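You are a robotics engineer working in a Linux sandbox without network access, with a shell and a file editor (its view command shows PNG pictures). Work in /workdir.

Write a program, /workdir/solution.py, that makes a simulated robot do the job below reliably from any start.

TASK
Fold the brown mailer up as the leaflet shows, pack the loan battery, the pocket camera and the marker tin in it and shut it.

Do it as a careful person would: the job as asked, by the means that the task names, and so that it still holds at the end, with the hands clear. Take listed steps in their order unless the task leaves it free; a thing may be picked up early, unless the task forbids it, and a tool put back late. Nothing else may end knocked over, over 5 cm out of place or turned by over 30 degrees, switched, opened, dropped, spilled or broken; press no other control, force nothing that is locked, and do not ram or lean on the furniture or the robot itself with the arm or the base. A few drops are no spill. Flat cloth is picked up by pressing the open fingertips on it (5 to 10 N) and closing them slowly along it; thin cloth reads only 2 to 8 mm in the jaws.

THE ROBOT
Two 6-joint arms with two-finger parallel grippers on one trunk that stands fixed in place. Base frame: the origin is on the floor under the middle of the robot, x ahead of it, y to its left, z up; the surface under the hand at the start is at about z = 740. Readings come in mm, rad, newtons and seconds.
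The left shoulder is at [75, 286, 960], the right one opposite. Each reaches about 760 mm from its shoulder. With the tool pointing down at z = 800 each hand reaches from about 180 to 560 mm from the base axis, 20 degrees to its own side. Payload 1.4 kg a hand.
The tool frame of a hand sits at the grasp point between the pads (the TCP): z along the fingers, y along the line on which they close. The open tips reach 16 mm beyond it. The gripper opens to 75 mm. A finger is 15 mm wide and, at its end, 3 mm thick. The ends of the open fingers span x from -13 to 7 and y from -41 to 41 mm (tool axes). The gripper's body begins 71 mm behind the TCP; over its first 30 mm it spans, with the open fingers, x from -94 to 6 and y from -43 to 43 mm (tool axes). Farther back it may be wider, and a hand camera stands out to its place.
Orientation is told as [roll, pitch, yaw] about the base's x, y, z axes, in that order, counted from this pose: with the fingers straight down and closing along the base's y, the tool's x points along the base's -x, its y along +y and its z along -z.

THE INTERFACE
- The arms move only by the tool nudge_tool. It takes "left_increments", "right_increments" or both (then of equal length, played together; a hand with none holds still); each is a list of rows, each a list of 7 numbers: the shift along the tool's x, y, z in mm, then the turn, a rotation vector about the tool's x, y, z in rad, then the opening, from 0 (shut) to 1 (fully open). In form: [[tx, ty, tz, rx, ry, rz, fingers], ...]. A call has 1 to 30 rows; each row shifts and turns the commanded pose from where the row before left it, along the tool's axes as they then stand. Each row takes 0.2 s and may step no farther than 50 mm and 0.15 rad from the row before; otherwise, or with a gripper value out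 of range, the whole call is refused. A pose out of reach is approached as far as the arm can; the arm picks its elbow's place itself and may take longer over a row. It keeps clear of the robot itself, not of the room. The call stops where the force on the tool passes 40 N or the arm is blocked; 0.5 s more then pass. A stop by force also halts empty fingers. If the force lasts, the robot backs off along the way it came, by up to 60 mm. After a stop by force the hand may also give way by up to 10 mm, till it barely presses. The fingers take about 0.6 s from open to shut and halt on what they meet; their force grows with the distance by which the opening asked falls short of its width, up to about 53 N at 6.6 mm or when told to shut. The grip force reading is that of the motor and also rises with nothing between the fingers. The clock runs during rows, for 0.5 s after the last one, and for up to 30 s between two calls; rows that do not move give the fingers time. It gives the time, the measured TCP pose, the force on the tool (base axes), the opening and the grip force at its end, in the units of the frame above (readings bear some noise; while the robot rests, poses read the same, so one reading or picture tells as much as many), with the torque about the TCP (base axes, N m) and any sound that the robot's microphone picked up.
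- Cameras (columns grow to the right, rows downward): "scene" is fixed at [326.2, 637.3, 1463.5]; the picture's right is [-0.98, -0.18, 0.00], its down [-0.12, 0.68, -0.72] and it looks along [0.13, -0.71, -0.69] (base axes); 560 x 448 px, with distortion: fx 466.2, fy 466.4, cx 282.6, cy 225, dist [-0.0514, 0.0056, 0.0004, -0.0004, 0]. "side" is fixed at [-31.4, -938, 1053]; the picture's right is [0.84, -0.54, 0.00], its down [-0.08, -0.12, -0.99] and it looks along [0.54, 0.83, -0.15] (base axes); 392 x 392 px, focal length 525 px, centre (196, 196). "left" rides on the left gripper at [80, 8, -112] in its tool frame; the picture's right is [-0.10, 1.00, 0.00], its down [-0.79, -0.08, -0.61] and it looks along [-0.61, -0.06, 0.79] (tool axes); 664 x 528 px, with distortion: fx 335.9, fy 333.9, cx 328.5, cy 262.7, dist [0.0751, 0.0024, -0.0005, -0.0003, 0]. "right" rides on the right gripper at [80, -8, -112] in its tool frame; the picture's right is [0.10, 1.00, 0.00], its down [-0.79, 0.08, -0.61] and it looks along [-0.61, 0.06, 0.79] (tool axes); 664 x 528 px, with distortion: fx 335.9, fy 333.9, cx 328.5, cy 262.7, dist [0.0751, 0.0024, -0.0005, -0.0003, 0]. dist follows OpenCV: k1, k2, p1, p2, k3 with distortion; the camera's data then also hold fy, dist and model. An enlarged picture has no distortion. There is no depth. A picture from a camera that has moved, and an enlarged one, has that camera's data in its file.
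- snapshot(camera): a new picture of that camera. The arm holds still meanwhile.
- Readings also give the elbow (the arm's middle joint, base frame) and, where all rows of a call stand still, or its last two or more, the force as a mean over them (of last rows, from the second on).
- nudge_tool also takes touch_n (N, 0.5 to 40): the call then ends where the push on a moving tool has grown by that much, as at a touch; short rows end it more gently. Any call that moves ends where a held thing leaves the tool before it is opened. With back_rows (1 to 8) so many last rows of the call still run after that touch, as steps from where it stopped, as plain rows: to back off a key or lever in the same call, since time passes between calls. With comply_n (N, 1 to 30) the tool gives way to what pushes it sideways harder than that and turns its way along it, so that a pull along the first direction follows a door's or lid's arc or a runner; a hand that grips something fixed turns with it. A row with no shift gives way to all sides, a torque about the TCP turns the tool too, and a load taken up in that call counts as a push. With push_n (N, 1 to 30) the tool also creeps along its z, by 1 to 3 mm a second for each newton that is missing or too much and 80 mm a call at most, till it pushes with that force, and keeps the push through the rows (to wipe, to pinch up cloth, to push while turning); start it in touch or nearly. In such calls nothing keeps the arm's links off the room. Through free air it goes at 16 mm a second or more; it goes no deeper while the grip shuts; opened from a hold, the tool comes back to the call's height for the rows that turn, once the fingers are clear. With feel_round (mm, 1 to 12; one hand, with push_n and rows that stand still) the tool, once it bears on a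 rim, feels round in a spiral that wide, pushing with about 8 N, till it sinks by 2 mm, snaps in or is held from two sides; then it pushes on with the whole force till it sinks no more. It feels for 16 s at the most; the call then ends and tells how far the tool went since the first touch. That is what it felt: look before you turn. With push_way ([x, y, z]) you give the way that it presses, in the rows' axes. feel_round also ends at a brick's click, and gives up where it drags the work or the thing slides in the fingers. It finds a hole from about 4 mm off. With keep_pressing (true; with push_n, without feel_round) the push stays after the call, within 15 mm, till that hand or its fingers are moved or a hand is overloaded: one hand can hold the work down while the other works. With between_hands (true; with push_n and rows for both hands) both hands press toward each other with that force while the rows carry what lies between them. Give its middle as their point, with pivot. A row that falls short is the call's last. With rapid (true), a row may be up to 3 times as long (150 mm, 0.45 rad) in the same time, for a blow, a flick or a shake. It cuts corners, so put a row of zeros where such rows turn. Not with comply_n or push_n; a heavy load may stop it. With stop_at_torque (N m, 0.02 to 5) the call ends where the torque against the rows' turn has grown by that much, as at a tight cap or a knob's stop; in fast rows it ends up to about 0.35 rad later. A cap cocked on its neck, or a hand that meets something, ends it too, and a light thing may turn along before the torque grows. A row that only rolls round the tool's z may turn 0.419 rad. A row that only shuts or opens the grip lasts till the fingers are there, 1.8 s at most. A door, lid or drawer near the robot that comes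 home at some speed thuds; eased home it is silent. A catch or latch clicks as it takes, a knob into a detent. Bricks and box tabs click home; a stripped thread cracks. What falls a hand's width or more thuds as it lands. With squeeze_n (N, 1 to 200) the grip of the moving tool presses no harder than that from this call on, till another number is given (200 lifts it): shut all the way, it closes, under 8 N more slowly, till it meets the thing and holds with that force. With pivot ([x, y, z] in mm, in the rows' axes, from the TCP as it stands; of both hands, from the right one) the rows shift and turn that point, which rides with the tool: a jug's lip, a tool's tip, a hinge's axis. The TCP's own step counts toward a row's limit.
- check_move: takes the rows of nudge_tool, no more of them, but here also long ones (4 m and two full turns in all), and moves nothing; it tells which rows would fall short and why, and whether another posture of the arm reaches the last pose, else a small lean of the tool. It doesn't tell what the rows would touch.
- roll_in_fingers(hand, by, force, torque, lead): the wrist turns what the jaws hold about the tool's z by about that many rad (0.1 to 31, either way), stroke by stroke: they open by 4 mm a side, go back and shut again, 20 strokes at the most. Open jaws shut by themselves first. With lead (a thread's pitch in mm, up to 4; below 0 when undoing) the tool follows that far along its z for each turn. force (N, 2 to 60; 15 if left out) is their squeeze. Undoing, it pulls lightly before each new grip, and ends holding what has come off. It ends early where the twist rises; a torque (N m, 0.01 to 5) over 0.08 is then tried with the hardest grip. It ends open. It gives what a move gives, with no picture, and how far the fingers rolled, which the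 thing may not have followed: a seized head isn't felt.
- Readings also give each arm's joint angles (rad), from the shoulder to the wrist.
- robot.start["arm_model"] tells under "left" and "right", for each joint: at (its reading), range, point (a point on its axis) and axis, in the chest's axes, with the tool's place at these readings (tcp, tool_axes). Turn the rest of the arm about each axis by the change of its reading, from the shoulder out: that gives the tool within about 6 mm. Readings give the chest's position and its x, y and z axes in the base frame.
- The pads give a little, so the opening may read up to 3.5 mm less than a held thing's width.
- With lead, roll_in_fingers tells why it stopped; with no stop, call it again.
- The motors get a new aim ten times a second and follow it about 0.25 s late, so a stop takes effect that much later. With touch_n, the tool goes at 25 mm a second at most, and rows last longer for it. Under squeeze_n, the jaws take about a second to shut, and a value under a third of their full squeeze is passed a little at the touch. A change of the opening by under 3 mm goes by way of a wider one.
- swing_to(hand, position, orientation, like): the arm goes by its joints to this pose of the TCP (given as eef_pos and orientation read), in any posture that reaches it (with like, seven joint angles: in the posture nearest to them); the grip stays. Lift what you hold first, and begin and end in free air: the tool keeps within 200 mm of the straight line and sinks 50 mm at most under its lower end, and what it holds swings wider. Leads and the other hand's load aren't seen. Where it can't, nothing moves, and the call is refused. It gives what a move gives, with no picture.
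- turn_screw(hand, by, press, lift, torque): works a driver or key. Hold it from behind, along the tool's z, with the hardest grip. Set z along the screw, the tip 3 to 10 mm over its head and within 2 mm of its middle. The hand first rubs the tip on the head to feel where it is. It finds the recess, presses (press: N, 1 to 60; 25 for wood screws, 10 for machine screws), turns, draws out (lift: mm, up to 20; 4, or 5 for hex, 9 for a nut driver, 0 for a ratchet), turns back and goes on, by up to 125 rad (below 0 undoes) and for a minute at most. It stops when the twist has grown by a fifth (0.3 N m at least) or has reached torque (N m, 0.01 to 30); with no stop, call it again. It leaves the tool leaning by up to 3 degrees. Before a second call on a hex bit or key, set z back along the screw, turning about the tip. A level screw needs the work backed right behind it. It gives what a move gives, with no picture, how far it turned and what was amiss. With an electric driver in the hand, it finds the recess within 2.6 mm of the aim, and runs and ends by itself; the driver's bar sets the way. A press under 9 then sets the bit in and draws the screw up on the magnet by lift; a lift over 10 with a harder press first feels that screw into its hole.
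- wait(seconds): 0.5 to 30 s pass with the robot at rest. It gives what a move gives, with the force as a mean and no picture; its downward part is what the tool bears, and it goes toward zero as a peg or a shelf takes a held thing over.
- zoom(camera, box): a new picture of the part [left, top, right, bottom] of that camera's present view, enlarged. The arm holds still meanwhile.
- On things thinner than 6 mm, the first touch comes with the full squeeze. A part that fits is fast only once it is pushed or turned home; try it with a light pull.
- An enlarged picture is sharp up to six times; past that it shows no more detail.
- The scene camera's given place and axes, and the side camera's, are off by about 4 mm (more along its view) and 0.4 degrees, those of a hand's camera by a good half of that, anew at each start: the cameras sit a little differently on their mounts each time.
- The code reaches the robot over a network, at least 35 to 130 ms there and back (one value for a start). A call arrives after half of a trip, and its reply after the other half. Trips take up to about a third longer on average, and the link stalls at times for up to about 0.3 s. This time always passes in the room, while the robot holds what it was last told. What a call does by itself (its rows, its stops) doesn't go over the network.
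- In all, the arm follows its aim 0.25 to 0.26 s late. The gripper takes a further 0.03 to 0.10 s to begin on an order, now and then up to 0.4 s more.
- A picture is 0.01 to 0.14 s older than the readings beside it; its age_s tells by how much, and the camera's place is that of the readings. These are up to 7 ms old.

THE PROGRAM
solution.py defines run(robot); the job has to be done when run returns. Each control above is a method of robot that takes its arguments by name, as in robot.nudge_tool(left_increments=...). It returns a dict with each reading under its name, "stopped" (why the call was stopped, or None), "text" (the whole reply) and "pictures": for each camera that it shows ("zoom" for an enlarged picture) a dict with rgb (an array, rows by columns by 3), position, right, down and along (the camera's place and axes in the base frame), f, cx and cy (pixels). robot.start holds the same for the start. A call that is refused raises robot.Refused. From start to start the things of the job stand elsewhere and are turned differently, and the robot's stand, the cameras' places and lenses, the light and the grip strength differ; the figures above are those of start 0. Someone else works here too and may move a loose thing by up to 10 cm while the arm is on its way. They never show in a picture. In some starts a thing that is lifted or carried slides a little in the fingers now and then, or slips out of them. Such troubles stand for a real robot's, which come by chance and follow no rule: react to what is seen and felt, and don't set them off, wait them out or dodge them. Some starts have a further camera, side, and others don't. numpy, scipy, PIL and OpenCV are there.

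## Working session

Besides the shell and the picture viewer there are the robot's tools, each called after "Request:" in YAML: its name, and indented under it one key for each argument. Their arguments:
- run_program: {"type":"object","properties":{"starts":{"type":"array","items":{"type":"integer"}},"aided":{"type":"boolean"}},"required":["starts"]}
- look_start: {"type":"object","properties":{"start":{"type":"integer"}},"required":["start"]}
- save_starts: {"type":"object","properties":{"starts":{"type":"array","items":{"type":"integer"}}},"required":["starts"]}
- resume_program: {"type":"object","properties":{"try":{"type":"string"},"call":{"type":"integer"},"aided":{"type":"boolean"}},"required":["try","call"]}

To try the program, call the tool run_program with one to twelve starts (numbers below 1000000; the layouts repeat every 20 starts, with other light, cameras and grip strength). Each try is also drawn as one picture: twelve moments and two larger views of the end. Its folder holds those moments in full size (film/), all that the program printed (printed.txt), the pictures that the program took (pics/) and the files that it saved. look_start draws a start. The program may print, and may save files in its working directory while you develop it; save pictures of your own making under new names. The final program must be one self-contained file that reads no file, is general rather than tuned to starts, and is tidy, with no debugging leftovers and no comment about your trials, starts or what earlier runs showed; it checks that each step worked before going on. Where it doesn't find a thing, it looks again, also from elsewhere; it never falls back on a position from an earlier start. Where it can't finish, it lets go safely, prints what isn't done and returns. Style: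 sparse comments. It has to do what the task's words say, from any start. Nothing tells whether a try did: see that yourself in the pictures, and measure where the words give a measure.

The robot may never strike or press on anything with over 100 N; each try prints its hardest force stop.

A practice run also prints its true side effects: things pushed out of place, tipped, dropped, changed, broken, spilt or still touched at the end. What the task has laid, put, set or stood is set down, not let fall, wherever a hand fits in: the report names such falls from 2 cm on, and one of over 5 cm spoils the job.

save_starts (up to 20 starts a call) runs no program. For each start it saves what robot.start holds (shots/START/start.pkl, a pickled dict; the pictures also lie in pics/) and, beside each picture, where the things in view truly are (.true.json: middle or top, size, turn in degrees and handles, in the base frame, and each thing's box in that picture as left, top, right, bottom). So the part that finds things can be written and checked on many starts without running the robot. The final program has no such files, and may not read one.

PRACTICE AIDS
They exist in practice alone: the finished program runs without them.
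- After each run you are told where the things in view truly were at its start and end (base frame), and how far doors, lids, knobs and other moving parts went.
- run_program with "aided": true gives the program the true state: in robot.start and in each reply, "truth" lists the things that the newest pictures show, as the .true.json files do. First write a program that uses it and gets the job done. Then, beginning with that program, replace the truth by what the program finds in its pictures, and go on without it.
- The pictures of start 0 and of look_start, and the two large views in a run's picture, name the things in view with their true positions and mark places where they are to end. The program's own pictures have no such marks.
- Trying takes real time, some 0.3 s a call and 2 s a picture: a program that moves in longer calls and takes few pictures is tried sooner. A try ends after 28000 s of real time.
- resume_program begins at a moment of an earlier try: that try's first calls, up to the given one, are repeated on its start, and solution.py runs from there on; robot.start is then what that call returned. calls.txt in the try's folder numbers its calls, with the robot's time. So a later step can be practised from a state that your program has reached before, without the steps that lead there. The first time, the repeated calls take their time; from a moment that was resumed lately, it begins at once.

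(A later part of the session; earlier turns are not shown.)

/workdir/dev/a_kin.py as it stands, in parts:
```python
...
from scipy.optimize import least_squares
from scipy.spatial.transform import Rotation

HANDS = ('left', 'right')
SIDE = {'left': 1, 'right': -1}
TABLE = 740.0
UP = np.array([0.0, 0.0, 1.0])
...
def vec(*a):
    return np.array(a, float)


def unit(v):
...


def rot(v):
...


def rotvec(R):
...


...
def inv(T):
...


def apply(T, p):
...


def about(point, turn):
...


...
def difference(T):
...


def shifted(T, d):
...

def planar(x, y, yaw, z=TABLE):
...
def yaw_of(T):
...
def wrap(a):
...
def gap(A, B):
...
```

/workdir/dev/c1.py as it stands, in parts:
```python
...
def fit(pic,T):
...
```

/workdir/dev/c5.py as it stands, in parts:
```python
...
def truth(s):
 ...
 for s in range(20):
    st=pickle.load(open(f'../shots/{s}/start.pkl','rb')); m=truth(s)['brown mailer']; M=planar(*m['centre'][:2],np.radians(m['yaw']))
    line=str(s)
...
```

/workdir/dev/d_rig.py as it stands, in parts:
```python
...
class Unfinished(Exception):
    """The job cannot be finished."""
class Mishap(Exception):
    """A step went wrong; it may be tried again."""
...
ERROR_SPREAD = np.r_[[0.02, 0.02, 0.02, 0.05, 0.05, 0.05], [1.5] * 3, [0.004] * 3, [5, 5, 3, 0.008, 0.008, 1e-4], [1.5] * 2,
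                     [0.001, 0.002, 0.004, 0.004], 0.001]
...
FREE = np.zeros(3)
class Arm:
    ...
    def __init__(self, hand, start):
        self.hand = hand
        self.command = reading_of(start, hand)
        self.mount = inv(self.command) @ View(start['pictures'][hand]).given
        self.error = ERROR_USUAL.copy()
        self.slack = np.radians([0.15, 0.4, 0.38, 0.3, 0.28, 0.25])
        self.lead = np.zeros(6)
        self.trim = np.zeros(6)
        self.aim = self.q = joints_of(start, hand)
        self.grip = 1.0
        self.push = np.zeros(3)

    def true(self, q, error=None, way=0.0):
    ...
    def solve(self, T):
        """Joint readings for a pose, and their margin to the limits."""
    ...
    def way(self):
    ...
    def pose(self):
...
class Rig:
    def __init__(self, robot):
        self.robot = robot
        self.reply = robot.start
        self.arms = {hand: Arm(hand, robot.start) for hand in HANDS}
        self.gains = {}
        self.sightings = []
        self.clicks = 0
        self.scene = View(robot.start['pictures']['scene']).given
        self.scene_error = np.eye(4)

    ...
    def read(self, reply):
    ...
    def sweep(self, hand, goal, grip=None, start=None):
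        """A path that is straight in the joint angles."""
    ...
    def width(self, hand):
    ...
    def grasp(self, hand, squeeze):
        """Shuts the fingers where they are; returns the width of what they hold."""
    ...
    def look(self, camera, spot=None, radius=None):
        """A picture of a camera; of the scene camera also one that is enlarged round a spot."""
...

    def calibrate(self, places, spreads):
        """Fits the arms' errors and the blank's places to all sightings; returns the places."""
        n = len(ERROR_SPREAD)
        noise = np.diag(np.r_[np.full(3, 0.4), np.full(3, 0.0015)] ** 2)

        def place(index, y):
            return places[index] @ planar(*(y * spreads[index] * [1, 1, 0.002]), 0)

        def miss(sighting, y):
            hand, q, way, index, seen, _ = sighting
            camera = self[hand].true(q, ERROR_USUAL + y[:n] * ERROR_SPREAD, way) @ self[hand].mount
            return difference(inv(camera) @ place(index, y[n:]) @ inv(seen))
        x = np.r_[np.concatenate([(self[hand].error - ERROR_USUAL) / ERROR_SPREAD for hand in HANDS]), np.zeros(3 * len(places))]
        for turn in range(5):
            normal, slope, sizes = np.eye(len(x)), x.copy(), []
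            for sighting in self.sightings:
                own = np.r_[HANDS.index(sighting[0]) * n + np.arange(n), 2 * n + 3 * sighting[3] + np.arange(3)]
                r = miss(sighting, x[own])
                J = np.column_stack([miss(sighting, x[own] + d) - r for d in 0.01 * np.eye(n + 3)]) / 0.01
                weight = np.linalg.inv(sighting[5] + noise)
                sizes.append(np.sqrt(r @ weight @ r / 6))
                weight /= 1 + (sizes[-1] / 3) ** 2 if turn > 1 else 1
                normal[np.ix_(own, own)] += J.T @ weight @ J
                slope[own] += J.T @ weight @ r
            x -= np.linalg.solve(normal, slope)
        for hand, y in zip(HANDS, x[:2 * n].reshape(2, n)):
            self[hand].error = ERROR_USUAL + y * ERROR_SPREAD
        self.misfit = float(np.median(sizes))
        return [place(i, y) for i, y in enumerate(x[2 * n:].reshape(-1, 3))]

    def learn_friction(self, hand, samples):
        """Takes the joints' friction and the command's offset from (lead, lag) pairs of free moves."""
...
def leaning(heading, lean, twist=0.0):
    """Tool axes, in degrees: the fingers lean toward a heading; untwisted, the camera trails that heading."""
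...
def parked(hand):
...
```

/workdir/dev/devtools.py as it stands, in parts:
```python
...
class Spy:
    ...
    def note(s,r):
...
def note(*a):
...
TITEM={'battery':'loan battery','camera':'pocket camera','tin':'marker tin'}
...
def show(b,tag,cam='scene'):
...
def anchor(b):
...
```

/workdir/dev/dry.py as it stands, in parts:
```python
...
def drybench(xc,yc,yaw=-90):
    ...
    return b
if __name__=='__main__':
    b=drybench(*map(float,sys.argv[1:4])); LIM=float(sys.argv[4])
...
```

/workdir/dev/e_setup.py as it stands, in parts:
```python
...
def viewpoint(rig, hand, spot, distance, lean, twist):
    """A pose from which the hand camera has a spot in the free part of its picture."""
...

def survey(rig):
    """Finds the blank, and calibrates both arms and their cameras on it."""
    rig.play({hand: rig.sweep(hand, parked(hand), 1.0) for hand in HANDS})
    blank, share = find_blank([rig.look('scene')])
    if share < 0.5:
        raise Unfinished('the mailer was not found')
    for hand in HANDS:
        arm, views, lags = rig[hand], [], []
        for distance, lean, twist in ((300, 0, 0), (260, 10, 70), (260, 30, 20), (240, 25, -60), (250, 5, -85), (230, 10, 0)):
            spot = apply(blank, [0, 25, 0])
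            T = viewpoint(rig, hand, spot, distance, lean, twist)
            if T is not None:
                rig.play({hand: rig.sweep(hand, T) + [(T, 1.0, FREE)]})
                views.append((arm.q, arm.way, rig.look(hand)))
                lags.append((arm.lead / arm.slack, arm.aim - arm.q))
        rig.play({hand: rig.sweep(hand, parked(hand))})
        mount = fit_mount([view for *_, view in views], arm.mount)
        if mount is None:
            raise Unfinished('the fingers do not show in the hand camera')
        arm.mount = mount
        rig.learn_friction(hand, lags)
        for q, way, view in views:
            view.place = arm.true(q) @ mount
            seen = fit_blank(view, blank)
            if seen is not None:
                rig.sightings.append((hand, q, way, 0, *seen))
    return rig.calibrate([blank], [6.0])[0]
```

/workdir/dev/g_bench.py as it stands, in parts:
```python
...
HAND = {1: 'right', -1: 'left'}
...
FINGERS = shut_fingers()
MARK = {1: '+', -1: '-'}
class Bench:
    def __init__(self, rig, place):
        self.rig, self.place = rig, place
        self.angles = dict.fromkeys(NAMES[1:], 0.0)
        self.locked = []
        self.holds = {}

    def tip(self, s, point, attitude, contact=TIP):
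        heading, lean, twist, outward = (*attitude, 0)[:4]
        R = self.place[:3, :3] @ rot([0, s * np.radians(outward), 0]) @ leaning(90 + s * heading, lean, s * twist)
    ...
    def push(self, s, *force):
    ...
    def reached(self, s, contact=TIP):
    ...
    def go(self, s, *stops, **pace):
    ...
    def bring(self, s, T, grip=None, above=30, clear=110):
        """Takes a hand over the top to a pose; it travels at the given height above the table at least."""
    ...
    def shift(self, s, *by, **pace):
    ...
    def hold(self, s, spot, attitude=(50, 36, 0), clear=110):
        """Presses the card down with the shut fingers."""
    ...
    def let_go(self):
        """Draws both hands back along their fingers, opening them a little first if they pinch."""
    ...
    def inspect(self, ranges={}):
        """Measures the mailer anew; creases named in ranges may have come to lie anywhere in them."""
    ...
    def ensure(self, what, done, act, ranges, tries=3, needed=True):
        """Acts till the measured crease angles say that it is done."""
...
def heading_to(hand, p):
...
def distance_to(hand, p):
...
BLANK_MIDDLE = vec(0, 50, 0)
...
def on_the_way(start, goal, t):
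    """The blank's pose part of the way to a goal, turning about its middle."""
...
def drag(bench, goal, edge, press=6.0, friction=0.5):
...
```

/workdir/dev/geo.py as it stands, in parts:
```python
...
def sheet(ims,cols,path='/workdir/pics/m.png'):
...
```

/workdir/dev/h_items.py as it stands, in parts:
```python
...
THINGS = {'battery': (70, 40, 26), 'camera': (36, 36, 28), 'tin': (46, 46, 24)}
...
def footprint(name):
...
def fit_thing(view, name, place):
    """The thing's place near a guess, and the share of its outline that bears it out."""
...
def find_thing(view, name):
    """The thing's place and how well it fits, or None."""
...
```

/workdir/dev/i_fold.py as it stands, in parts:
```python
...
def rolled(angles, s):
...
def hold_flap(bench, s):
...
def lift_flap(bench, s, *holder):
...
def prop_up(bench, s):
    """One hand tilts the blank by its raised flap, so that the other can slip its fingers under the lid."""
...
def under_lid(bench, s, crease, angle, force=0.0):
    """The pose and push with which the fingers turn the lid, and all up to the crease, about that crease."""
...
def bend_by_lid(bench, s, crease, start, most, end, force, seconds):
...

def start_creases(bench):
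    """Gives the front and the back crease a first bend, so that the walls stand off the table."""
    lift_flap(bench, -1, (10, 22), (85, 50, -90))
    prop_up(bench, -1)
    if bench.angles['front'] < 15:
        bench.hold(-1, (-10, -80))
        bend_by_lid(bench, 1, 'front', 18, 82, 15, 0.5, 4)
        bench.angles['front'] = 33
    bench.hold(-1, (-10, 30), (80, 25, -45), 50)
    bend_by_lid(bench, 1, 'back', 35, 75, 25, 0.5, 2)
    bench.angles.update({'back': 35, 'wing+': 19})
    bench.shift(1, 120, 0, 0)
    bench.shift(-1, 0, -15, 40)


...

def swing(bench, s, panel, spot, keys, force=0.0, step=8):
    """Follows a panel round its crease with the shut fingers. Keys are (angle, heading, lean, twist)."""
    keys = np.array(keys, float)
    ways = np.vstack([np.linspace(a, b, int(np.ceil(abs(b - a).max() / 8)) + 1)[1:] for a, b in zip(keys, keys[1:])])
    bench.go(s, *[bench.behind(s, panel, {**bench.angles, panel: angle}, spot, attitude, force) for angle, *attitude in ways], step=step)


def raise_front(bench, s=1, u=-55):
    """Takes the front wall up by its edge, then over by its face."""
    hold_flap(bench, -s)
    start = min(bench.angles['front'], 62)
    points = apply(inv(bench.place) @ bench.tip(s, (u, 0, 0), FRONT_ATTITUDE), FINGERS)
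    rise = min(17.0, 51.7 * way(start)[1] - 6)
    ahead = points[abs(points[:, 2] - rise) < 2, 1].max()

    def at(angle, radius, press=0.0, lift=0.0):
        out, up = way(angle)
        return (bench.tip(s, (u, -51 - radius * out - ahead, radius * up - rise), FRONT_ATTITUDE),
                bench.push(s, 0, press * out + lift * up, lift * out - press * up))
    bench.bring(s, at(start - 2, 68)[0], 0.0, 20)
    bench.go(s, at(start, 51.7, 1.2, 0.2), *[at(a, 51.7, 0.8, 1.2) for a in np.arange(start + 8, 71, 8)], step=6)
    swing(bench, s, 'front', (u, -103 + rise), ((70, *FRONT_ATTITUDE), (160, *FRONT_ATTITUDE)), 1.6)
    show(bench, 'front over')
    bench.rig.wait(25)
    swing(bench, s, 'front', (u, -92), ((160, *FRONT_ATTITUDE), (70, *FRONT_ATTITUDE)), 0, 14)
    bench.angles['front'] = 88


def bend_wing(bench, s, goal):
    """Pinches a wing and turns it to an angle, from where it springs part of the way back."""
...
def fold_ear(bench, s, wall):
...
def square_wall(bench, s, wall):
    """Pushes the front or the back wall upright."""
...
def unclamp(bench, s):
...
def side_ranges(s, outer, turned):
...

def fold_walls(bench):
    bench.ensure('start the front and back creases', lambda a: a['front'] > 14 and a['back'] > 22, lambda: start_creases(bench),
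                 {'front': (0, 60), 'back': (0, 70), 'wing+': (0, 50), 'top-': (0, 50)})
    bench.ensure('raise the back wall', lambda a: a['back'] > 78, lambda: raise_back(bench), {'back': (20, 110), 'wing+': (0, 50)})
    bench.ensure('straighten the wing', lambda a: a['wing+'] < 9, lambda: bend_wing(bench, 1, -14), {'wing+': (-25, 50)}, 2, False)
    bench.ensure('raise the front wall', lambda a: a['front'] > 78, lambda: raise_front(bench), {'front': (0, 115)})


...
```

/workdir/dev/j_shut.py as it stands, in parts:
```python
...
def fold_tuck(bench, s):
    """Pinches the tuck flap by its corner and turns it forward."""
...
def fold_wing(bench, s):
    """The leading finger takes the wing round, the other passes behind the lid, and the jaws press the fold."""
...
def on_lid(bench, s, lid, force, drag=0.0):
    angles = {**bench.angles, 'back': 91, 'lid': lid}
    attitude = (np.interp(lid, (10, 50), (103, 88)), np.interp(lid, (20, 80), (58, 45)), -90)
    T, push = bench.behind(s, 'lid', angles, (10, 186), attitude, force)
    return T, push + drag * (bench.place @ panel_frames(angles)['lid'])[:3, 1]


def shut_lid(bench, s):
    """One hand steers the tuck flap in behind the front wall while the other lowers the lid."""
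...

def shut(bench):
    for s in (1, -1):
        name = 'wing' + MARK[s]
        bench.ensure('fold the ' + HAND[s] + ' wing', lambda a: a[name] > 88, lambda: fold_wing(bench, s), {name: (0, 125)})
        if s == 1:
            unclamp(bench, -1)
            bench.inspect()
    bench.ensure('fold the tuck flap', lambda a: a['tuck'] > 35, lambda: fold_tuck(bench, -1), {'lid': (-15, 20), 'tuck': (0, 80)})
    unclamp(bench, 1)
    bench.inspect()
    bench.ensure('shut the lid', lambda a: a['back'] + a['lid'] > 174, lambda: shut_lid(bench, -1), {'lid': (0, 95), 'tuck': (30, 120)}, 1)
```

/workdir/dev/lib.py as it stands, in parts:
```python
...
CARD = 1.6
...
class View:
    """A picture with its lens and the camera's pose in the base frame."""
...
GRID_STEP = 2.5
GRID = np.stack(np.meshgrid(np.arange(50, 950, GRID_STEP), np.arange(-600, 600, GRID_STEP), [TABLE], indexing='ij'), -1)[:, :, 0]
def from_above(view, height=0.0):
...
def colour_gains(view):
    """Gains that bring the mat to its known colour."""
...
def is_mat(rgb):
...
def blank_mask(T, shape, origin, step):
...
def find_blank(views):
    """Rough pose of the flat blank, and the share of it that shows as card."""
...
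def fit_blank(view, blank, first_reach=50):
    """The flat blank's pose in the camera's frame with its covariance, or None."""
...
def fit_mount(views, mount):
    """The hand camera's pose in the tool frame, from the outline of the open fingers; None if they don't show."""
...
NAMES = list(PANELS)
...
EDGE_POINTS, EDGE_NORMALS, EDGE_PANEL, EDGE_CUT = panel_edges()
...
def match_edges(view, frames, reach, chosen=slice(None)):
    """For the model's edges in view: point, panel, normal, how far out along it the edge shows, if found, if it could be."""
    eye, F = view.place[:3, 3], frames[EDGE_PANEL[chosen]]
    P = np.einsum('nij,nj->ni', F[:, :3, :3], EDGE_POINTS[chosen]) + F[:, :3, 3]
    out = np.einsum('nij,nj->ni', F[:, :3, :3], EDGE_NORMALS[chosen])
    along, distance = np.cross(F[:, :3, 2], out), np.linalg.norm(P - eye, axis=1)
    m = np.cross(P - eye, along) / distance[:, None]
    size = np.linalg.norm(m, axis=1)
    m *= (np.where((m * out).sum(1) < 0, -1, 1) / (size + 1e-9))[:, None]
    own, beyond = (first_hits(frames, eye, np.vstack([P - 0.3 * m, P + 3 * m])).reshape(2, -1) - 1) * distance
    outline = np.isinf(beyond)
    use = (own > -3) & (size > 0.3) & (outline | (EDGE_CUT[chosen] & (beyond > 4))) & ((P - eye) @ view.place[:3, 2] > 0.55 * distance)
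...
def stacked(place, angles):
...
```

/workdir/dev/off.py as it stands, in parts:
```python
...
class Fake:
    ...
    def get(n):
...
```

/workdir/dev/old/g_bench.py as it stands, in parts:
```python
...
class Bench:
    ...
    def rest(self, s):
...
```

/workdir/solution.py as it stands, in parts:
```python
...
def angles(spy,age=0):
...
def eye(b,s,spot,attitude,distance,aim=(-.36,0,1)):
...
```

View /workdir/pics/m.png

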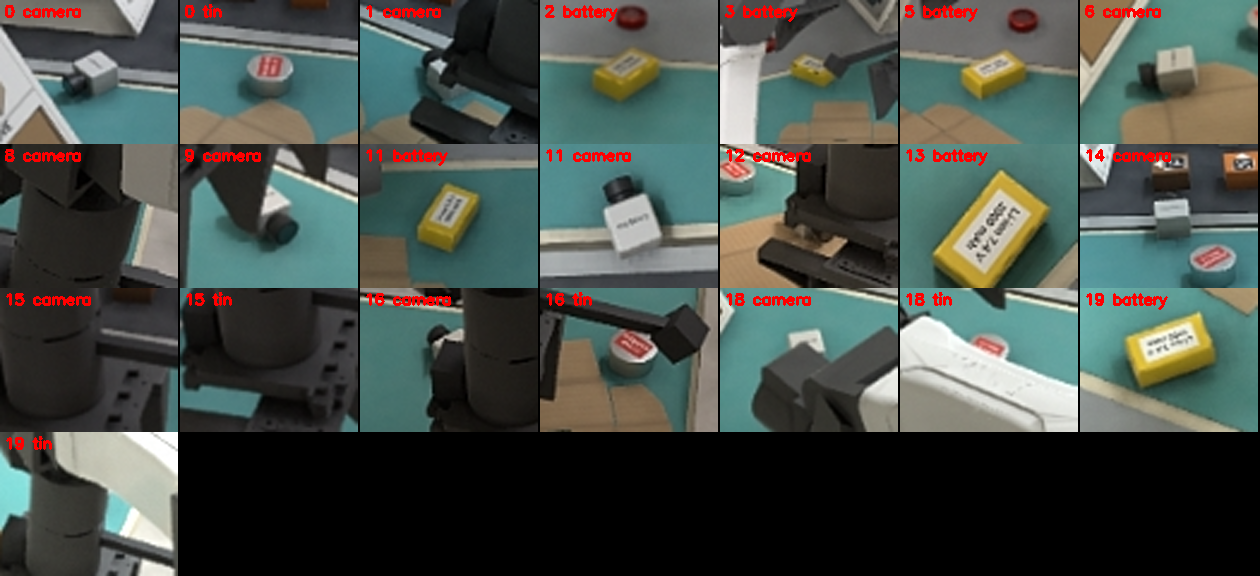

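```bash
cd /workdir/dev; python3 - <<'E'
import re
# mirror
p='i_fold.py'; s=open(p).read()
a=s.index('def start_creases'); b=s.index('def swing(')
s=s[:a]+'''def start_creases(bench, s):
    """Gives the front and the back crease a first bend, so that the walls stand off the table."""
    lift_flap(bench, -s, (10, 22), (85, 50, -90))
    prop_up(bench, -s)
    if bench.angles['front'] < 15:
        bench.hold(-s, (-10, -80), (65, 30, -15))
        bend_by_lid(bench, s, 'front', 18, 82, 15, 0.5, 4)
        bench.angles['front'] = 33
    bench.hold(-s, (-10, 30), (80, 25, -45), 50)
    bend_by_lid(bench, s, 'back', 35, 75, 25, 0.5, 2)
    bench.angles.update({'back': 35, 'wing' + MARK[s]: 19})
    bench.shift(s, 100, 0, 0)
    bench.shift(-s, 0, -15, 40)


def raise_back(bench, s):
    hold_flap(bench, -s)
    start = int(bench.angles['back'])
    first = under_lid(bench, s, 'back', max(18, start - 12))[0]
    bench.bring(s, shifted(first, bench.push(s, 100, 0, 0)), 0.0, 20, 60)
    bench.go(s, first)
    bend_by_lid(bench, s, 'back', start, 160, 72, 0.9, 25)
    bench.angles['back'] = 88
    bench.shift(s, 120, 0, 0)


'''+s[b:]
s=s.replace("def raise_front(bench, s=1, u=-55):","def raise_front(bench, s, u=-55):")
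s=s[:s.index('def fold_walls')]+'''def fold_back(bench, s):
    wing = 'wing' + MARK[s]
    bench.ensure('start the front and back creases', lambda a: a['front'] > 14 and a['back'] > 22, lambda: start_creases(bench, s),
                 {'front': (0, 60), 'back': (0, 70), wing: (0, 50), 'top' + MARK[-s]: (0, 50)})
    bench.ensure('raise the back wall', lambda a: a['back'] > 78, lambda: raise_back(bench, s), {'back': (20, 110), wing: (0, 50)})
    bench.ensure('straighten the wing', lambda a: a[wing] < 9, lambda: bend_wing(bench, s, -14), {wing: (-25, 50)}, 2, False)


def fold_front_and_ears(bench, s):
    bench.ensure('raise the front wall', lambda a: a['front'] > 78, lambda: raise_front(bench, s), {'front': (0, 115)})
    for side in (s, -s):
        for wall in ('front', 'back'):
            ear = wall + ' ear' + MARK[side]
            bench.ensure(f'fold the {HAND[side]} {wall} ear', lambda a: a[ear] > 70, lambda: fold_ear(bench, side, wall),
                         {wall: (65, 105), ear: (0, 120)})
        if side == s:
            hold_flap(bench, s)
            bench.shift(-s, 40, 0, 50)
    for wall in ('front', 'back'):
        bench.ensure(f'square the {wall} wall', lambda a: a[wall] > 85, lambda: square_wall(bench, -s, wall), {wall: (65, 105)}, 2, False)
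    bench.shift(s, 15, -15, 70)
    bench.inspect()


def fold_sides(bench, s):
    for side, act in ((-s, first_side), (s, second_side)):
        bench.ensure(f'lock the {HAND[side]} side wall', lambda a: rolled(a, side) > 165 and a['outer' + MARK[side]] > 82,
                     lambda: act(bench, side), side_ranges(side, 95, 180), 4)
        names = [name + MARK[side] for name in ('outer', 'top', 'inner', 'front ear', 'back ear')]
        bench.angles.update(dict.fromkeys(names, 90.0))
        bench.locked += names
        if side == -s:
            bench.shift(s, 25, -8, 50)
            bench.shift(s, 65, -4, 30)
    unclamp(bench, -s)
'''
open(p,'w').write(s)
p='j_shut.py'; s=open(p).read()
s=s[:s.index('def shut(bench)')]+'''def shut(bench, s):
    for side in (s, -s):
        name = 'wing' + MARK[side]
        bench.ensure(f'fold the {HAND[side]} wing', lambda a: a[name] > 88, lambda: fold_wing(bench, side), {name: (0, 125)})
        if side == s:
            unclamp(bench, -s)
            bench.inspect()
    bench.ensure('fold the tuck flap', lambda a: a['tuck'] > 35, lambda: fold_tuck(bench, -s), {'lid': (-15, 20), 'tuck': (0, 80)})
    unclamp(bench, s)
    bench.inspect()
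    bench.ensure('shut the lid', lambda a: a['back'] + a['lid'] > 174, lambda: shut_lid(bench, -s), {'lid': (0, 95), 'tuck': (30, 120)}, 1)
'''
s=s.replace("np.interp(lid, (20, 80), (58, 45))","np.interp(lid, (10, 20, 80), (63, 60, 45))")
open(p,'w').write(s)

p='e_setup.py'; s=open(p).read()
s=s[:s.index('def survey')]+'''def take_views(rig, hand, spot, stances):
    """Looks at a spot from each (distance, lean, twist) in reach; returns (joint angles, play, view) of each."""
    arm, views, lags = rig[hand], [], []
    for stance in stances:
        T = viewpoint(rig, hand, spot, *stance)
        if T is not None:
            rig.play({hand: rig.sweep(hand, T, 1.0) + [(T, 1.0, FREE)]})
            views.append((arm.q, arm.way, rig.look(hand)))
            lags.append((arm.lead / arm.slack, arm.aim - arm.q))
    rig.play({hand: rig.sweep(hand, parked(hand))})
    if len(views) > 3:
        rig.learn_friction(hand, lags)
    return views


def add_sightings(rig, hand, views, blank):
    for q, play, view in views:
        view.place = rig[hand].true(q) @ rig[hand].mount
        seen = fit_blank(view, blank)
        if seen is not None:
            rig.sightings.append((hand, q, play, len(rig.places), *seen))


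def align_scene(rig, blank):
    view = rig.look('scene', apply(blank, [0, 50, 0]), 260)
    seen = fit_blank(view, blank, 25)
    if seen is not None:
        R = rot(np.cross(unit(view.place[:3, :3] @ seen[0][:3, 3]), unit(blank[:3, 3] - view.place[:3, 3])))
        rig.scene_error = about(view.place[:3, 3], rotvec(R)) @ rig.scene_error
        note('scene', difference(inv(blank) @ rig.scene_error @ view.given @ seen[0]) * [1, 1, 1, 57, 57, 57])
    return view


def survey(rig):
    """Finds the blank, and calibrates both arms and their cameras on it; returns its place and the pictures."""
    rig.play({hand: rig.sweep(hand, parked(hand), 1.0) for hand in HANDS})
    pictures = [rig.look('scene')]
    for hand in HANDS:
        pictures += [view for *_, view in take_views(rig, hand, vec(460, 170 * SIDE[hand], TABLE), ((400, 0, 0),))]
    blank, share = find_blank(pictures)
    if share < 0.5:
        raise Unfinished('the mailer was not found')
    for hand in HANDS:
        views = take_views(rig, hand, apply(blank, [0, 25, 0]),
                           ((300, 0, 0), (260, 10, 70), (260, 30, 20), (240, 25, -60), (250, 5, -85), (230, 10, 0)))
        mount = fit_mount([view for *_, view in views], rig[hand].mount)
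        if mount is None:
            raise Unfinished('the fingers do not show in the hand camera')
        rig[hand].mount = mount
        add_sightings(rig, hand, views, blank)
    blank = rig.calibrate(blank)
    align_scene(rig, blank)
    return blank


def resurvey(rig, blank):
    """Calibrates further on the blank where it is going to be folded."""
    for hand in HANDS:
        add_sightings(rig, hand, take_views(rig, hand, apply(blank, [-30 * SIDE[hand], 20, 0]),
                                            ((330, 36, 0), (240, 35, -70), (230, 20, 50))), blank)
    blank = rig.calibrate(blank)
    align_scene(rig, blank)
    return blank
'''
s=s.replace("""def survey(rig):
    \"\"\"Finds the blank, and calibrates both arms and their cameras on it; returns its place and the pictures.\"\"\"""","""def survey(rig):
    \"\"\"Finds the blank, and calibrates both arms and their cameras on it.\"\"\"""")
open(p,'w').write(s)

p='d_rig.py'; s=open(p).read()
s=s.replace('''    def calibrate(self, places, spreads):
        """Fits the arms' errors and the blank's places to all sightings; returns the places."""
        n = len(ERROR_SPREAD)
''','''    def calibrate(self, blank):
        """Fits the arms' errors and the blank's places to all sightings; returns its newest place."""
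        n, places = len(ERROR_SPREAD), self.places + [blank]
''').replace("planar(*(y * spreads[index] * [1, 1, 0.002]), 0)","planar(*(y * [8, 8, 0.016]), 0)")
s=s.replace('''        self.misfit = float(np.median(sizes))
        return [place(i, y) for i, y in enumerate(x[2 * n:].reshape(-1, 3))]
''','''        note('misfit', len(sizes), np.sort(sizes))
        self.places = [place(i, y) for i, y in enumerate(x[2 * n:].reshape(-1, 3))]
        return self.places[-1]
''').replace("        self.sightings = []\n","        self.sightings, self.places = [], []\n")
open(p,'w').write(s)

p='g_bench.py'; s=open(p).read()
s=s.replace('''        self.holds = {}

    def tip''','''        self.holds = {}
        self.things = {}

    def tip''')
open(p,'w').write(s)
E
cat >> h_items.py <<'E'


# ---------------------------------------------------------------- handling the things

PACKING_LEAN = 33
HAND_BULK = np.array([[x, y, z] for y in (-43, 0, 43) for x, z in ((6, -71), (-45, -71), (-94, -71), (-94, -100), (-75, -150), (-44, -200))]
                     + [[x, y, z] for x in (45, 106) for y in (-24, 24) for z in (-102, -138)], float)


def hand_points(T, width):
    fingers = FINGERS[::5] + np.sign(FINGERS[::5, 1:2]) * [0, width / 2, 0]
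    return apply(T, np.vstack([fingers, fingers * [1, -1, 1], HAND_BULK]))


def room(bench, s, T, width, ignore=None):
    """What a hand has to spare at a pose, as a share of what it should have: in reach, and from robot, mailer and things."""
    P = hand_points(T, width)
    frames = stacked(bench.place, bench.angles)[EDGE_PANEL[::2]]
    card = np.einsum('nij,nj->ni', frames[:, :3, :3], EDGE_POINTS[::2]) + frames[:, :3, 3]
    others = [apply(place, footprint(name) + z * UP) for name, place in bench.things.items() if name != ignore for z in (12, 27)]
    obstacles = np.vstack([card[card[:, 2] > TABLE + 12], *others, [[0, 0, 0]]])
    return min(*(bench.rig[HAND[s]].solve(shifted(T, z * UP))[1] / 0.3 for z in (0, 60)), (P[:, 0].min() - 175) / 25,
               (cdist(P, obstacles).min() - 8) / 12)


def grasp_pose(place, turn, lean, tilt=0.0):
    R = place[:3, :3] @ rot([0, 0, np.radians(turn)]) @ rot([np.radians(tilt), 0, 0]) @ leaning(0, lean)
    return pose(R, place[:3, 3] + (15 + 6 * way(lean)[1]) * UP - R @ [0, 0, 9])


def grasps(bench, name, place, packing):
    """The ways to grasp a thing there, best first, as (room, side, turn, lean)."""
    turns = {'battery': range(0, 360, 180), 'camera': range(0, 360, 180 if packing else 90), 'tin': range(0, 360, 20)}[name]
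    found = []
    for s, hand in HAND.items():
        for turn in turns:
            aside = abs(wrap(yaw_of(place) + np.radians(turn - heading_to(hand, place[:3, 3]))))
            for lean in (PACKING_LEAN,) if packing else (PACKING_LEAN, 20, 6, 41):
                if aside < 2.1 and distance_to(hand, place[:3, 3]) < 720:
                    spare = room(bench, s, grasp_pose(place, turn, lean), opening_for(name, turn), name)
                    rank = min(spare, 1) - 0.1 * aside - abs(lean - 28) / 100 - 0.5 * (name == 'camera' and turn % 180 > 0)
                    found.append((rank, spare, s, turn, lean))
    return [grasp[1:] for grasp in sorted(found, reverse=True) if grasp[1] > 0.1]


def width_for(name, turn):
    return 54 if name == 'camera' and turn % 180 else THINGS[name][1]


def opening_for(name, turn):
    return min(75, width_for(name, turn) + 24)


def gripped(name, place, turn):
    """The spot of a thing that comes between the fingers."""
    return place @ pose(p=[9 * (width_for(name, turn) == 54), 0, 0])


def go_round(bench, s, grip=None):
    """Takes a hand to the side of the mailer, if its lid is up."""
    if bench.angles['back'] > 45:
        bench.bring(s, bench.tip(s, (235, -10, 140), (10, 30, 0)), grip, 0, 110)


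def look_at(bench, spot, distance):
    """A picture of a spot by the hand that is nearer to it; None if it cannot get there."""
    s = 1 if spot[1] < bench.place[1, 3] else -1
    for farther, lean, twist in [(d, lean, twist) for d in (0, 50, 110) for twist in (0, -45, 45) for lean in (5, 25)]:
        T = viewpoint(bench.rig, HAND[s], vec(*spot[:2], TABLE), distance + farther, lean, twist)
        if T is not None and room(bench, s, T, 75) > 0.4:
            if bench.reached(s)[0] < 150:
                go_round(bench, s)
            bench.bring(s, T, 1.0, 0, 100)
            return bench.rig.look(HAND[s])
    return None


def locate(bench, name):
    """Finds a thing with a hand camera: where it was, else where the scene camera shows it, else all over the mat."""
    def spots():
        if name in bench.things:
            yield bench.things.pop(name)[:3, 3], 220
        found = find_thing(bench.rig.look('scene', vec(bench.table.edge + 220, bench.table.middle, TABLE), 380), name)
        if found is not None:
            yield found[0][:3, 3], 220
        for y in (bench.table.right + 70, bench.table.left - 70, bench.table.middle):
            for x in (110, 300):
                yield vec(bench.table.edge + x, y), 330
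    for spot, distance in spots():
        for _ in range(2):
            view = look_at(bench, spot, distance)
            found = None if view is None else find_thing(view, name)
            if found is None:
                break
            bench.things[name] = found[0]
            if np.linalg.norm(found[0][:2, 3] - spot[:2]) < 45:
                break
            spot, distance = found[0][:3, 3], 220
        if name in bench.things:
            return bench.things[name]
    raise Unfinished('the ' + name + ' was not found')


def take(bench, name, s, turn, lean):
    """Grasps and lifts a thing, if it is still where it was seen."""
    rig, hand, place = bench.rig, HAND[s], bench.things[name]
    T = grasp_pose(gripped(name, place, turn), turn, lean)
    bench.bring(s, shifted(T, 45 * UP), opening_for(name, turn) / 75, 0, 80)
    now, share = fit_thing(rig.look(hand), name, place)
    note('hover', name, round(share, 2), difference(inv(place) @ now)[[0, 1, 5]] * [1, 1, 57])
    if share < 0.35 or gap(now, place)[0] > 9:
        raise Mishap('it has moved')
    bench.go(s, T, step=10)
    rig.grasp(hand, 30)
    bench.go(s, shifted(T, 60 * UP), step=12)
    check_hold(bench, name, s, turn)


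def check_hold(bench, name, s, turn):
    note('width', name, bench.rig.width(HAND[s]))
    if abs(bench.rig.width(HAND[s]) + 1.5 - width_for(name, turn)) > 5:
        raise Mishap('it is not in the fingers')


def put(bench, name, s, turn, T, spare, above):
    bench.bring(s, shifted(T, above * UP), None, 0, 90)
    check_hold(bench, name, s, turn)
    bench.go(s, shifted(T, 10 * UP), (T, -1.5 * UP), step=7)
    note('put', name, apply(inv(T), bench.rig[HAND[s]].pose[:3, 3]))
    bench.go(s, FREE)
    bench.go(s, min(1.0, (width_for(name, turn) + 2 * spare) / 75))
    bench.go(s, shifted(T, (above + 15) * UP), step=12)


# ---------------------------------------------------------------- making room

class Table:
    """The mat, and how far each spot of it is from anything else."""

    def __init__(self, views, blank):
        mat = np.any([is_mat(from_above(view)) for view in views], 0) | (blank_mask(blank, GRID.shape[:2], GRID[0, 0, :2], GRID_STEP) > 0)
        _, labels, stats, _ = cv2.connectedComponentsWithStats(cv2.morphologyEx(np.uint8(mat), cv2.MORPH_OPEN, np.ones((7, 7), np.uint8)))
        mat = labels == 1 + stats[1:, 4].argmax()
        x, y = GRID[..., 0], GRID[..., 1]
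        bare = mat & (cv2.dilate(blank_mask(blank, mat.shape, GRID[0, 0, :2], GRID_STEP), np.ones((11, 11), np.uint8)) == 0)
        self.edge = x[bare.sum(1) > 25, 0].min() - 12
        self.right, self.left = y[0, bare.sum(0) > 25][[0, -1]]
        self.middle = (self.right + self.left) / 2
        near = (x > self.edge) & (x < self.edge + 395) & (y > self.right - 12) & (y < self.left + 45)
        self.clearance = cv2.distanceTransform(np.uint8(near | mat), cv2.DIST_L2, 3) * GRID_STEP

    def spare(self, points):
        rows, columns = np.moveaxis(np.int32((points[..., :2] - GRID[0, 0, :2]) / GRID_STEP), -1, 0)
        return self.clearance[np.clip(rows, 0, len(GRID) - 1), np.clip(columns, 0, GRID.shape[1] - 1)]


# Where the blank lies and the hands pass low, as (u, u, v, v) in the mailer frame, with +u on the leading side.
BLANK_ZONES = ((-204, 204, -52, 52), (-141, 141, -103, 103), (-132, 132, 103, 200), (-84, 84, 200, 249))
BACK_ZONES = BLANK_ZONES + ((-266, 238, -60, 60), (100, 305, 122, 238), (130, 215, 60, 122))
SIDE_ZONES = ((-266, 376, -76, 26), (-266, 238, -76, 60), (-238, 232, -76, 100), (-212, 212, -103, 152), (215, 320, -190, -130))


def outside(points, zones):
    """How far points lie outside all zones, each given as (mailer place, leading side, rectangles)."""
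    least = np.full(points.shape[:-1], np.inf)
    for place, s, boxes in zones:
        u, v, _ = np.moveaxis(apply(inv(place), points), -1, 0)
        for u0, u1, v0, v1 in boxes:
            du, dv = np.maximum(u0 - s * u, s * u - u1), np.maximum(v0 - v, v - v1)
            least = np.minimum(least, np.minimum(np.maximum(du, dv), 0) + np.hypot(np.maximum(du, 0), np.maximum(dv, 0)))
    return least


def find_spot(bench, name, grasp, zones, wishes):
    """Where a hand can set a thing down outside the zones, best also outside the wished ones, and pick it up for packing."""
    s, turn, lean = grasp
    hand, spots = HAND[s], GRID[::4, ::4].reshape(-1, 3)
    spots = spots[(bench.table.spare(spots) > 30) & (abs(distance_to(hand, spots.T) - 420) < 240) & (outside(spots, zones) > 20)]
    options = []
    for aside in (0, -30, 30, -60, 60):
        yaws = np.radians(heading_to(hand, spots.T) + aside - turn)
        points = spots[:, None] + np.einsum('nij,kj->nki', Rotation.from_euler('z', yaws[:, None]).as_matrix(), footprint(name))
        far = np.clip((spots[:, 0] - bench.table.edge - 330) / 3, 0, 15)
        spare = np.minimum(outside(points, zones), bench.table.spare(points) - 6 - far[:, None]).min(1)
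        rank = np.minimum(spare, 15) + np.clip(outside(points, wishes).min(1), -10, 15) - abs(aside) / 30
        rank -= np.linalg.norm(spots - bench.things[name][:3, 3], axis=1) / 150
        for other, place in bench.things.items():
            if other != name:
                rank -= np.clip(95 - np.linalg.norm(spots - place[:3, 3], axis=1), 0, None) / 2
        options += [(r, *spot[:2], yaw) for r, spot, yaw in zip(rank[spare > 2], spots[spare > 2], yaws[spare > 2])]
    for _, *where in sorted(options, reverse=True)[:900]:
        place = planar(*where)
        if room(bench, s, grasp_pose(gripped(name, place, turn), turn, lean), width_for(name, turn) + 14, name) > 0.3:
            if grasps(bench, name, place, True):
                return place
    return None


def move_aside(bench, name, zones, wishes=()):
    for s, turn, lean in [grasp[1:] for grasp in grasps(bench, name, bench.things[name], False)][:4]:
        place = find_spot(bench, name, (s, turn, lean), zones, wishes)
        if place is not None:
            take(bench, name, s, turn, lean)
            put(bench, name, s, turn, grasp_pose(gripped(name, place, turn), turn, lean), 7, 35)
            bench.things[name] = place
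            return
    raise Mishap('there is no way to move it aside')


def clear_zones(bench, zones, wishes=()):
    """Moves the things out of the zones."""
    def in_the_way(name):
        return outside(apply(bench.things[name], footprint(name)), zones).min() < 1
    for name in list(THINGS) * 3:
        if in_the_way(name):
            try:
                locate(bench, name)
                if in_the_way(name):
                    move_aside(bench, name, zones, wishes)
                    locate(bench, name)
            except Mishap as mishap:
                print('While trying to move the ' + name + ':', mishap)
                bench.let_go()
    if any(in_the_way(name) for name in THINGS):
        raise Unfinished('could not make room for folding')
    for s, hand in HAND.items():
        go_round(bench, s)
        bench.bring(s, parked(hand), 1.0, 0)
E
cat > k_job.py <<'E'


# ---------------------------------------------------------------- the job

SLOTS = {'battery': (-1, 50.5, 3), 'camera': (1, 52.5, 4), 'tin': (1, 2, 8)}


def slide_to(bench, goal, zones):
    """Clears the way and drags the mailer to the goal; it turns where it has room to."""
    for _ in range(7):
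        distance, angle = gap(bench.place, goal)
        if distance < 9 and angle < 0.05:
            return
        stop = goal
        if angle > 0.7:
            middle = apply(goal, BLANK_MIDDLE)
            stop = shifted(goal, [min(0, bench.table.edge + 165 - middle[0]), 0, 0])
        swept = [(on_the_way(bench.place, stop, t), 1, BLANK_ZONES) for t in np.linspace(0, 1, 13)]
        clear_zones(bench, swept, zones)
        try:
            drag(bench, stop, bench.table.edge)
        except Mishap as mishap:
            print('While trying to slide the mailer:', mishap)
            bench.let_go()
        bench.inspect()
    if gap(bench.place, goal)[0] > 25 or gap(bench.place, goal)[1] > 0.15:
        raise Unfinished('could not slide the mailer into place')


def packed(bench, name):
    u, v, _ = np.abs(apply(inv(bench.place) @ bench.things[name], footprint(name))).max(0)
    return u < 92 and v < 54


def pack(bench, name):
    """Sets a thing down in its slot, with the hand leaning away from the lid and from the nearer side wall."""
    locate(bench, name)
    if not grasps(bench, name, bench.things[name], True):
        move_aside(bench, name, [(bench.place, 1, ((-170, 170, -90, 110),))])
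        locate(bench, name)
    if not grasps(bench, name, bench.things[name], True):
        raise Mishap('it cannot be grasped')
    _, s, turn, lean = grasps(bench, name, bench.things[name], True)[0]
    side, u, v = SLOTS[name]
    v -= 9 * way(turn)[0] * (name == 'camera')
    place = bench.place @ planar(side * u, v, np.radians(90 - turn), CARD)
    take(bench, name, s, turn, lean)
    go_round(bench, s)
    put(bench, name, s, turn, grasp_pose(place, turn, lean, -4 * side * (u > 20)), 2.2, 62)
    bench.things[name] = place
    bench.shift(s, 15, -25, 25)


def pack_all(bench):
    for name in THINGS:
        for _ in range(4):
            bench.inspect()
            try:
                pack(bench, name)
                show(bench, 'packed ' + name)
                break
            except Mishap as mishap:
                print('While trying to pack the ' + name + ':', mishap)
                bench.let_go()
            for s in HAND:
                go_round(bench, s)
        else:
            raise Unfinished('could not pack the ' + name)
    bench.inspect()


def set_up(bench):
    """Finds the mat and the things; returns the side that leads in folding, and where to fold the back and the rest."""
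    rig = bench.rig
    views = [rig.look('scene')]
    for hand in HANDS:
        views += [view for x in (400, 560) for *_, view in take_views(rig, hand, vec(x, 240 * SIDE[hand], TABLE), ((340, 0, 0),))]
    table = bench.table = Table(views, bench.place)
    for name in THINGS:
        found = [fit for fit in (find_thing(view, name) for view in views[1:]) if fit is not None]
        if found:
            bench.things[name] = max(found, key=lambda fit: fit[1])[0]
    for name in THINGS:
        if name not in bench.things:
            locate(bench, name)
    y = np.clip(table.middle / 4, -15, 25)
    first = planar(np.clip(405, table.edge + 88, table.edge + 150), y, -np.pi / 2)
    return 1 if table.middle < -30 else -1, first, first if first[0, 3] > 390 else planar(405, y, -np.pi / 2)


def prepare(bench):
    s, first, second = set_up(bench)
    note('table', bench.table.edge, bench.table.right, bench.table.left, s, first[:2, 3])
    slide_to(bench, first, [(first, s, BACK_ZONES), (second, s, SIDE_ZONES)])
    clear_zones(bench, [(bench.place, s, BACK_ZONES)], [(second, s, SIDE_ZONES)])
    clear_zones(bench, [(bench.place, s, BACK_ZONES), (bench.place, s, SIDE_ZONES)][:1 + (first is second)])
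    bench.place = resurvey(bench.rig, bench.place)
    anchor(bench)
    bench.inspect()
    return s, second


def fold_and_pack(bench, s, second):
    fold_back(bench, s)
    if bench.place[0, 3] < 384:
        bench.shift(-s, 40, 0, 50)
        slide_to(bench, second, [(second, s, SIDE_ZONES)])
        clear_zones(bench, [(bench.place, s, SIDE_ZONES)])
    fold_front_and_ears(bench, s)
    fold_sides(bench, s)
    pack_all(bench)
    shut(bench, s)
E
sed -i 's/^from scipy.spatial.transform import Rotation/from scipy.spatial.distance import cdist\nfrom scipy.spatial.transform import Rotation/' a_kin.py
python3 build.py; cat > q.py <<'E'
exec(open('/workdir/dev/dry.py').read().split("if __name__")[0])
from c5 import truth
ims=[]
for s in range(20):
    st=pickle.load(open(f'../shots/{s}/start.pkl','rb')); tr=truth(s); m=tr['brown mailer']; b=drybench(*m['centre'][:2],m['yaw']); t0=time.time()
    p=st['pictures']['scene']; v=View(p,None,colour_gains(View(p))); table=b.table=Table([v],b.place)
    for n,tn in TITEM.items():
        t=tr.get(tn,{'centre':[500,-250],'yaw':0}); b.things[n]=planar(*t['centre'][:2],np.radians(t['yaw']))@(planar(0,0,-np.pi/2,0)@pose(p=[-9,0,0]) if n=='camera' else np.eye(4))
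    y=np.clip(table.middle/4,-15,25); first=planar(np.clip(405,table.edge+88,table.edge+150),y,-np.pi/2); w=1 if table.middle<-30 else -1; second=first if first[0,3]>390 else planar(405,y,-np.pi/2)
    im=np.uint8(np.clip(from_above(v),0,255)).copy(); line=f'{s} e{table.edge:.0f} r{table.right:.0f} l{table.left:.0f} w{w}'
    def px(P): return np.int32((P[:,1::-1]-GRID[0,0,1::-1])/GRID_STEP)
    stop=first if gap(b.place,first)[1]<.7 else shifted(first,[min(0,table.edge+165-first[0,3]-50),0,0])
    Z1,Z2=[(first,w,BACK_ZONES)],[(second,w,SIDE_ZONES)]
    sw=[(on_the_way(b.place,stop,t),1,BLANK_ZONES) for t in np.linspace(0,1,13)]
    for k,(Z,W,col) in enumerate(((sw,Z1+Z2,(255,255,0)),(Z1+Z2*(first is second),Z2,(255,0,255)),(Z2,(),(255,0,0)))):
      if k==1: b.place=first
      if k==2: b.place=second; b.angles['back']=90
      for n in THINGS:
        if outside(apply(b.things[n],footprint(n)),Z).min()<1:
            G=grasps(b,n,b.things[n],False); P=None
            for g in G[:4]:
                P=find_spot(b,n,g[1:],Z,W)
                if P is not None: break
            line+=f' {k}{n[0]}'+('' if P is not None else f'(FAIL {len(G)})')
            if P is not None: b.things[n]=P; cv2.fillPoly(im,[cv2.convexHull(px(apply(P,footprint(n))))],col)
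    b.angles.update({k:90 for k in NAMES[1:] if k[:3] not in('lid','tuc','win')})
    line+=' | '+' '.join(n[0]+str(np.round([g[0] for g in grasps(b,n,b.things[n],True)[:1]],1)) for n in THINGS)
    o=outside(GRID,Z1+Z2)<0; im[o]=im[o]*.6; im[table.clearance==0]//=2; im=im[::-1,::-1][40:-40,60:-60].copy(); cv2.putText(im,str(s),(4,20),0,.7,(255,0,0),2); ims.append(im); print(line,'%.1fs'%(time.time()-t0))
sheet(ims,5)
E
python3 q.py
```

```text
0 e240 r-285 l332 w-1 0t 1b | b[2.3] c[] t[4.3] 0.4s
1 e293 r-288 l330 w-1 1b 1c | b[2.] c[4.1] t[1.4] 0.2s
2 e338 r-295 l320 w-1 0c 0t 1b | b[3.4] c[2.2] t[0.3] 1.0s
3 e200 r-385 l225 w1 0b 1t 2c | b[0.6] c[3.2] t[1.7] 0.4s
4 e243 r-308 l318 w-1 0c 1b 1t | b[2.7] c[3.6] t[2.5] 0.5s
5 e250 r-195 l418 w-1 0c 0t 1b | b[3.2] c[] t[0.2] 0.7s
6 e298 r-345 l270 w1 0c 1t | b[3.7] c[0.1] t[3.1] 0.4s
7 e246 r-282 l330 w-1 1b 1t | b[2.] c[0.5] t[1.6] 0.4s
8 e296 r-288 l325 w-1 1c | b[] c[3.9] t[] 0.2s
9 e193 r-290 l322 w-1 1b 2c | b[0.4] c[0.8] t[0.5] 0.6s
10 e290 r-248 l368 w-1 0c 0t | b[] c[4.1] t[0.8] 0.4s
11 e290 r-392 l222 w1 0b 1c 1t | b[1.4] c[3.3] t[1.9] 0.4s
12 e288 r-292 l325 w-1 0c 1b | b[2.8] c[3.4] t[] 0.2s
13 e203 r-330 l280 w-1 0c 0t 1b 2b | b[3.2] c[3.4] t[0.3] 0.7s
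14 e240 r-248 l370 w-1 0b 1t | b[3.6] c[0.3] t[1.7] 0.4s
15 e200 r-68 l418 w-1 1t 2b 2c | b[3.3] c[0.9] t[0.3] 1.0s
16 e193 r-312 l315 w-1 1b 2c | b[0.4] c[3.7] t[0.8] 0.3s
17 e296 r-345 l272 w1 1t | b[] c[] t[3.1] 0.2s
18 e248 r8 l215 w-1 0b 1b(FAIL 2) | b[0.2] c[1.7] t[1.3] 0.5s
19 e350 r-405 l212 w1 0b 1c 1t | b[0.7] c[2.4] t[2.9] 0.4s
```

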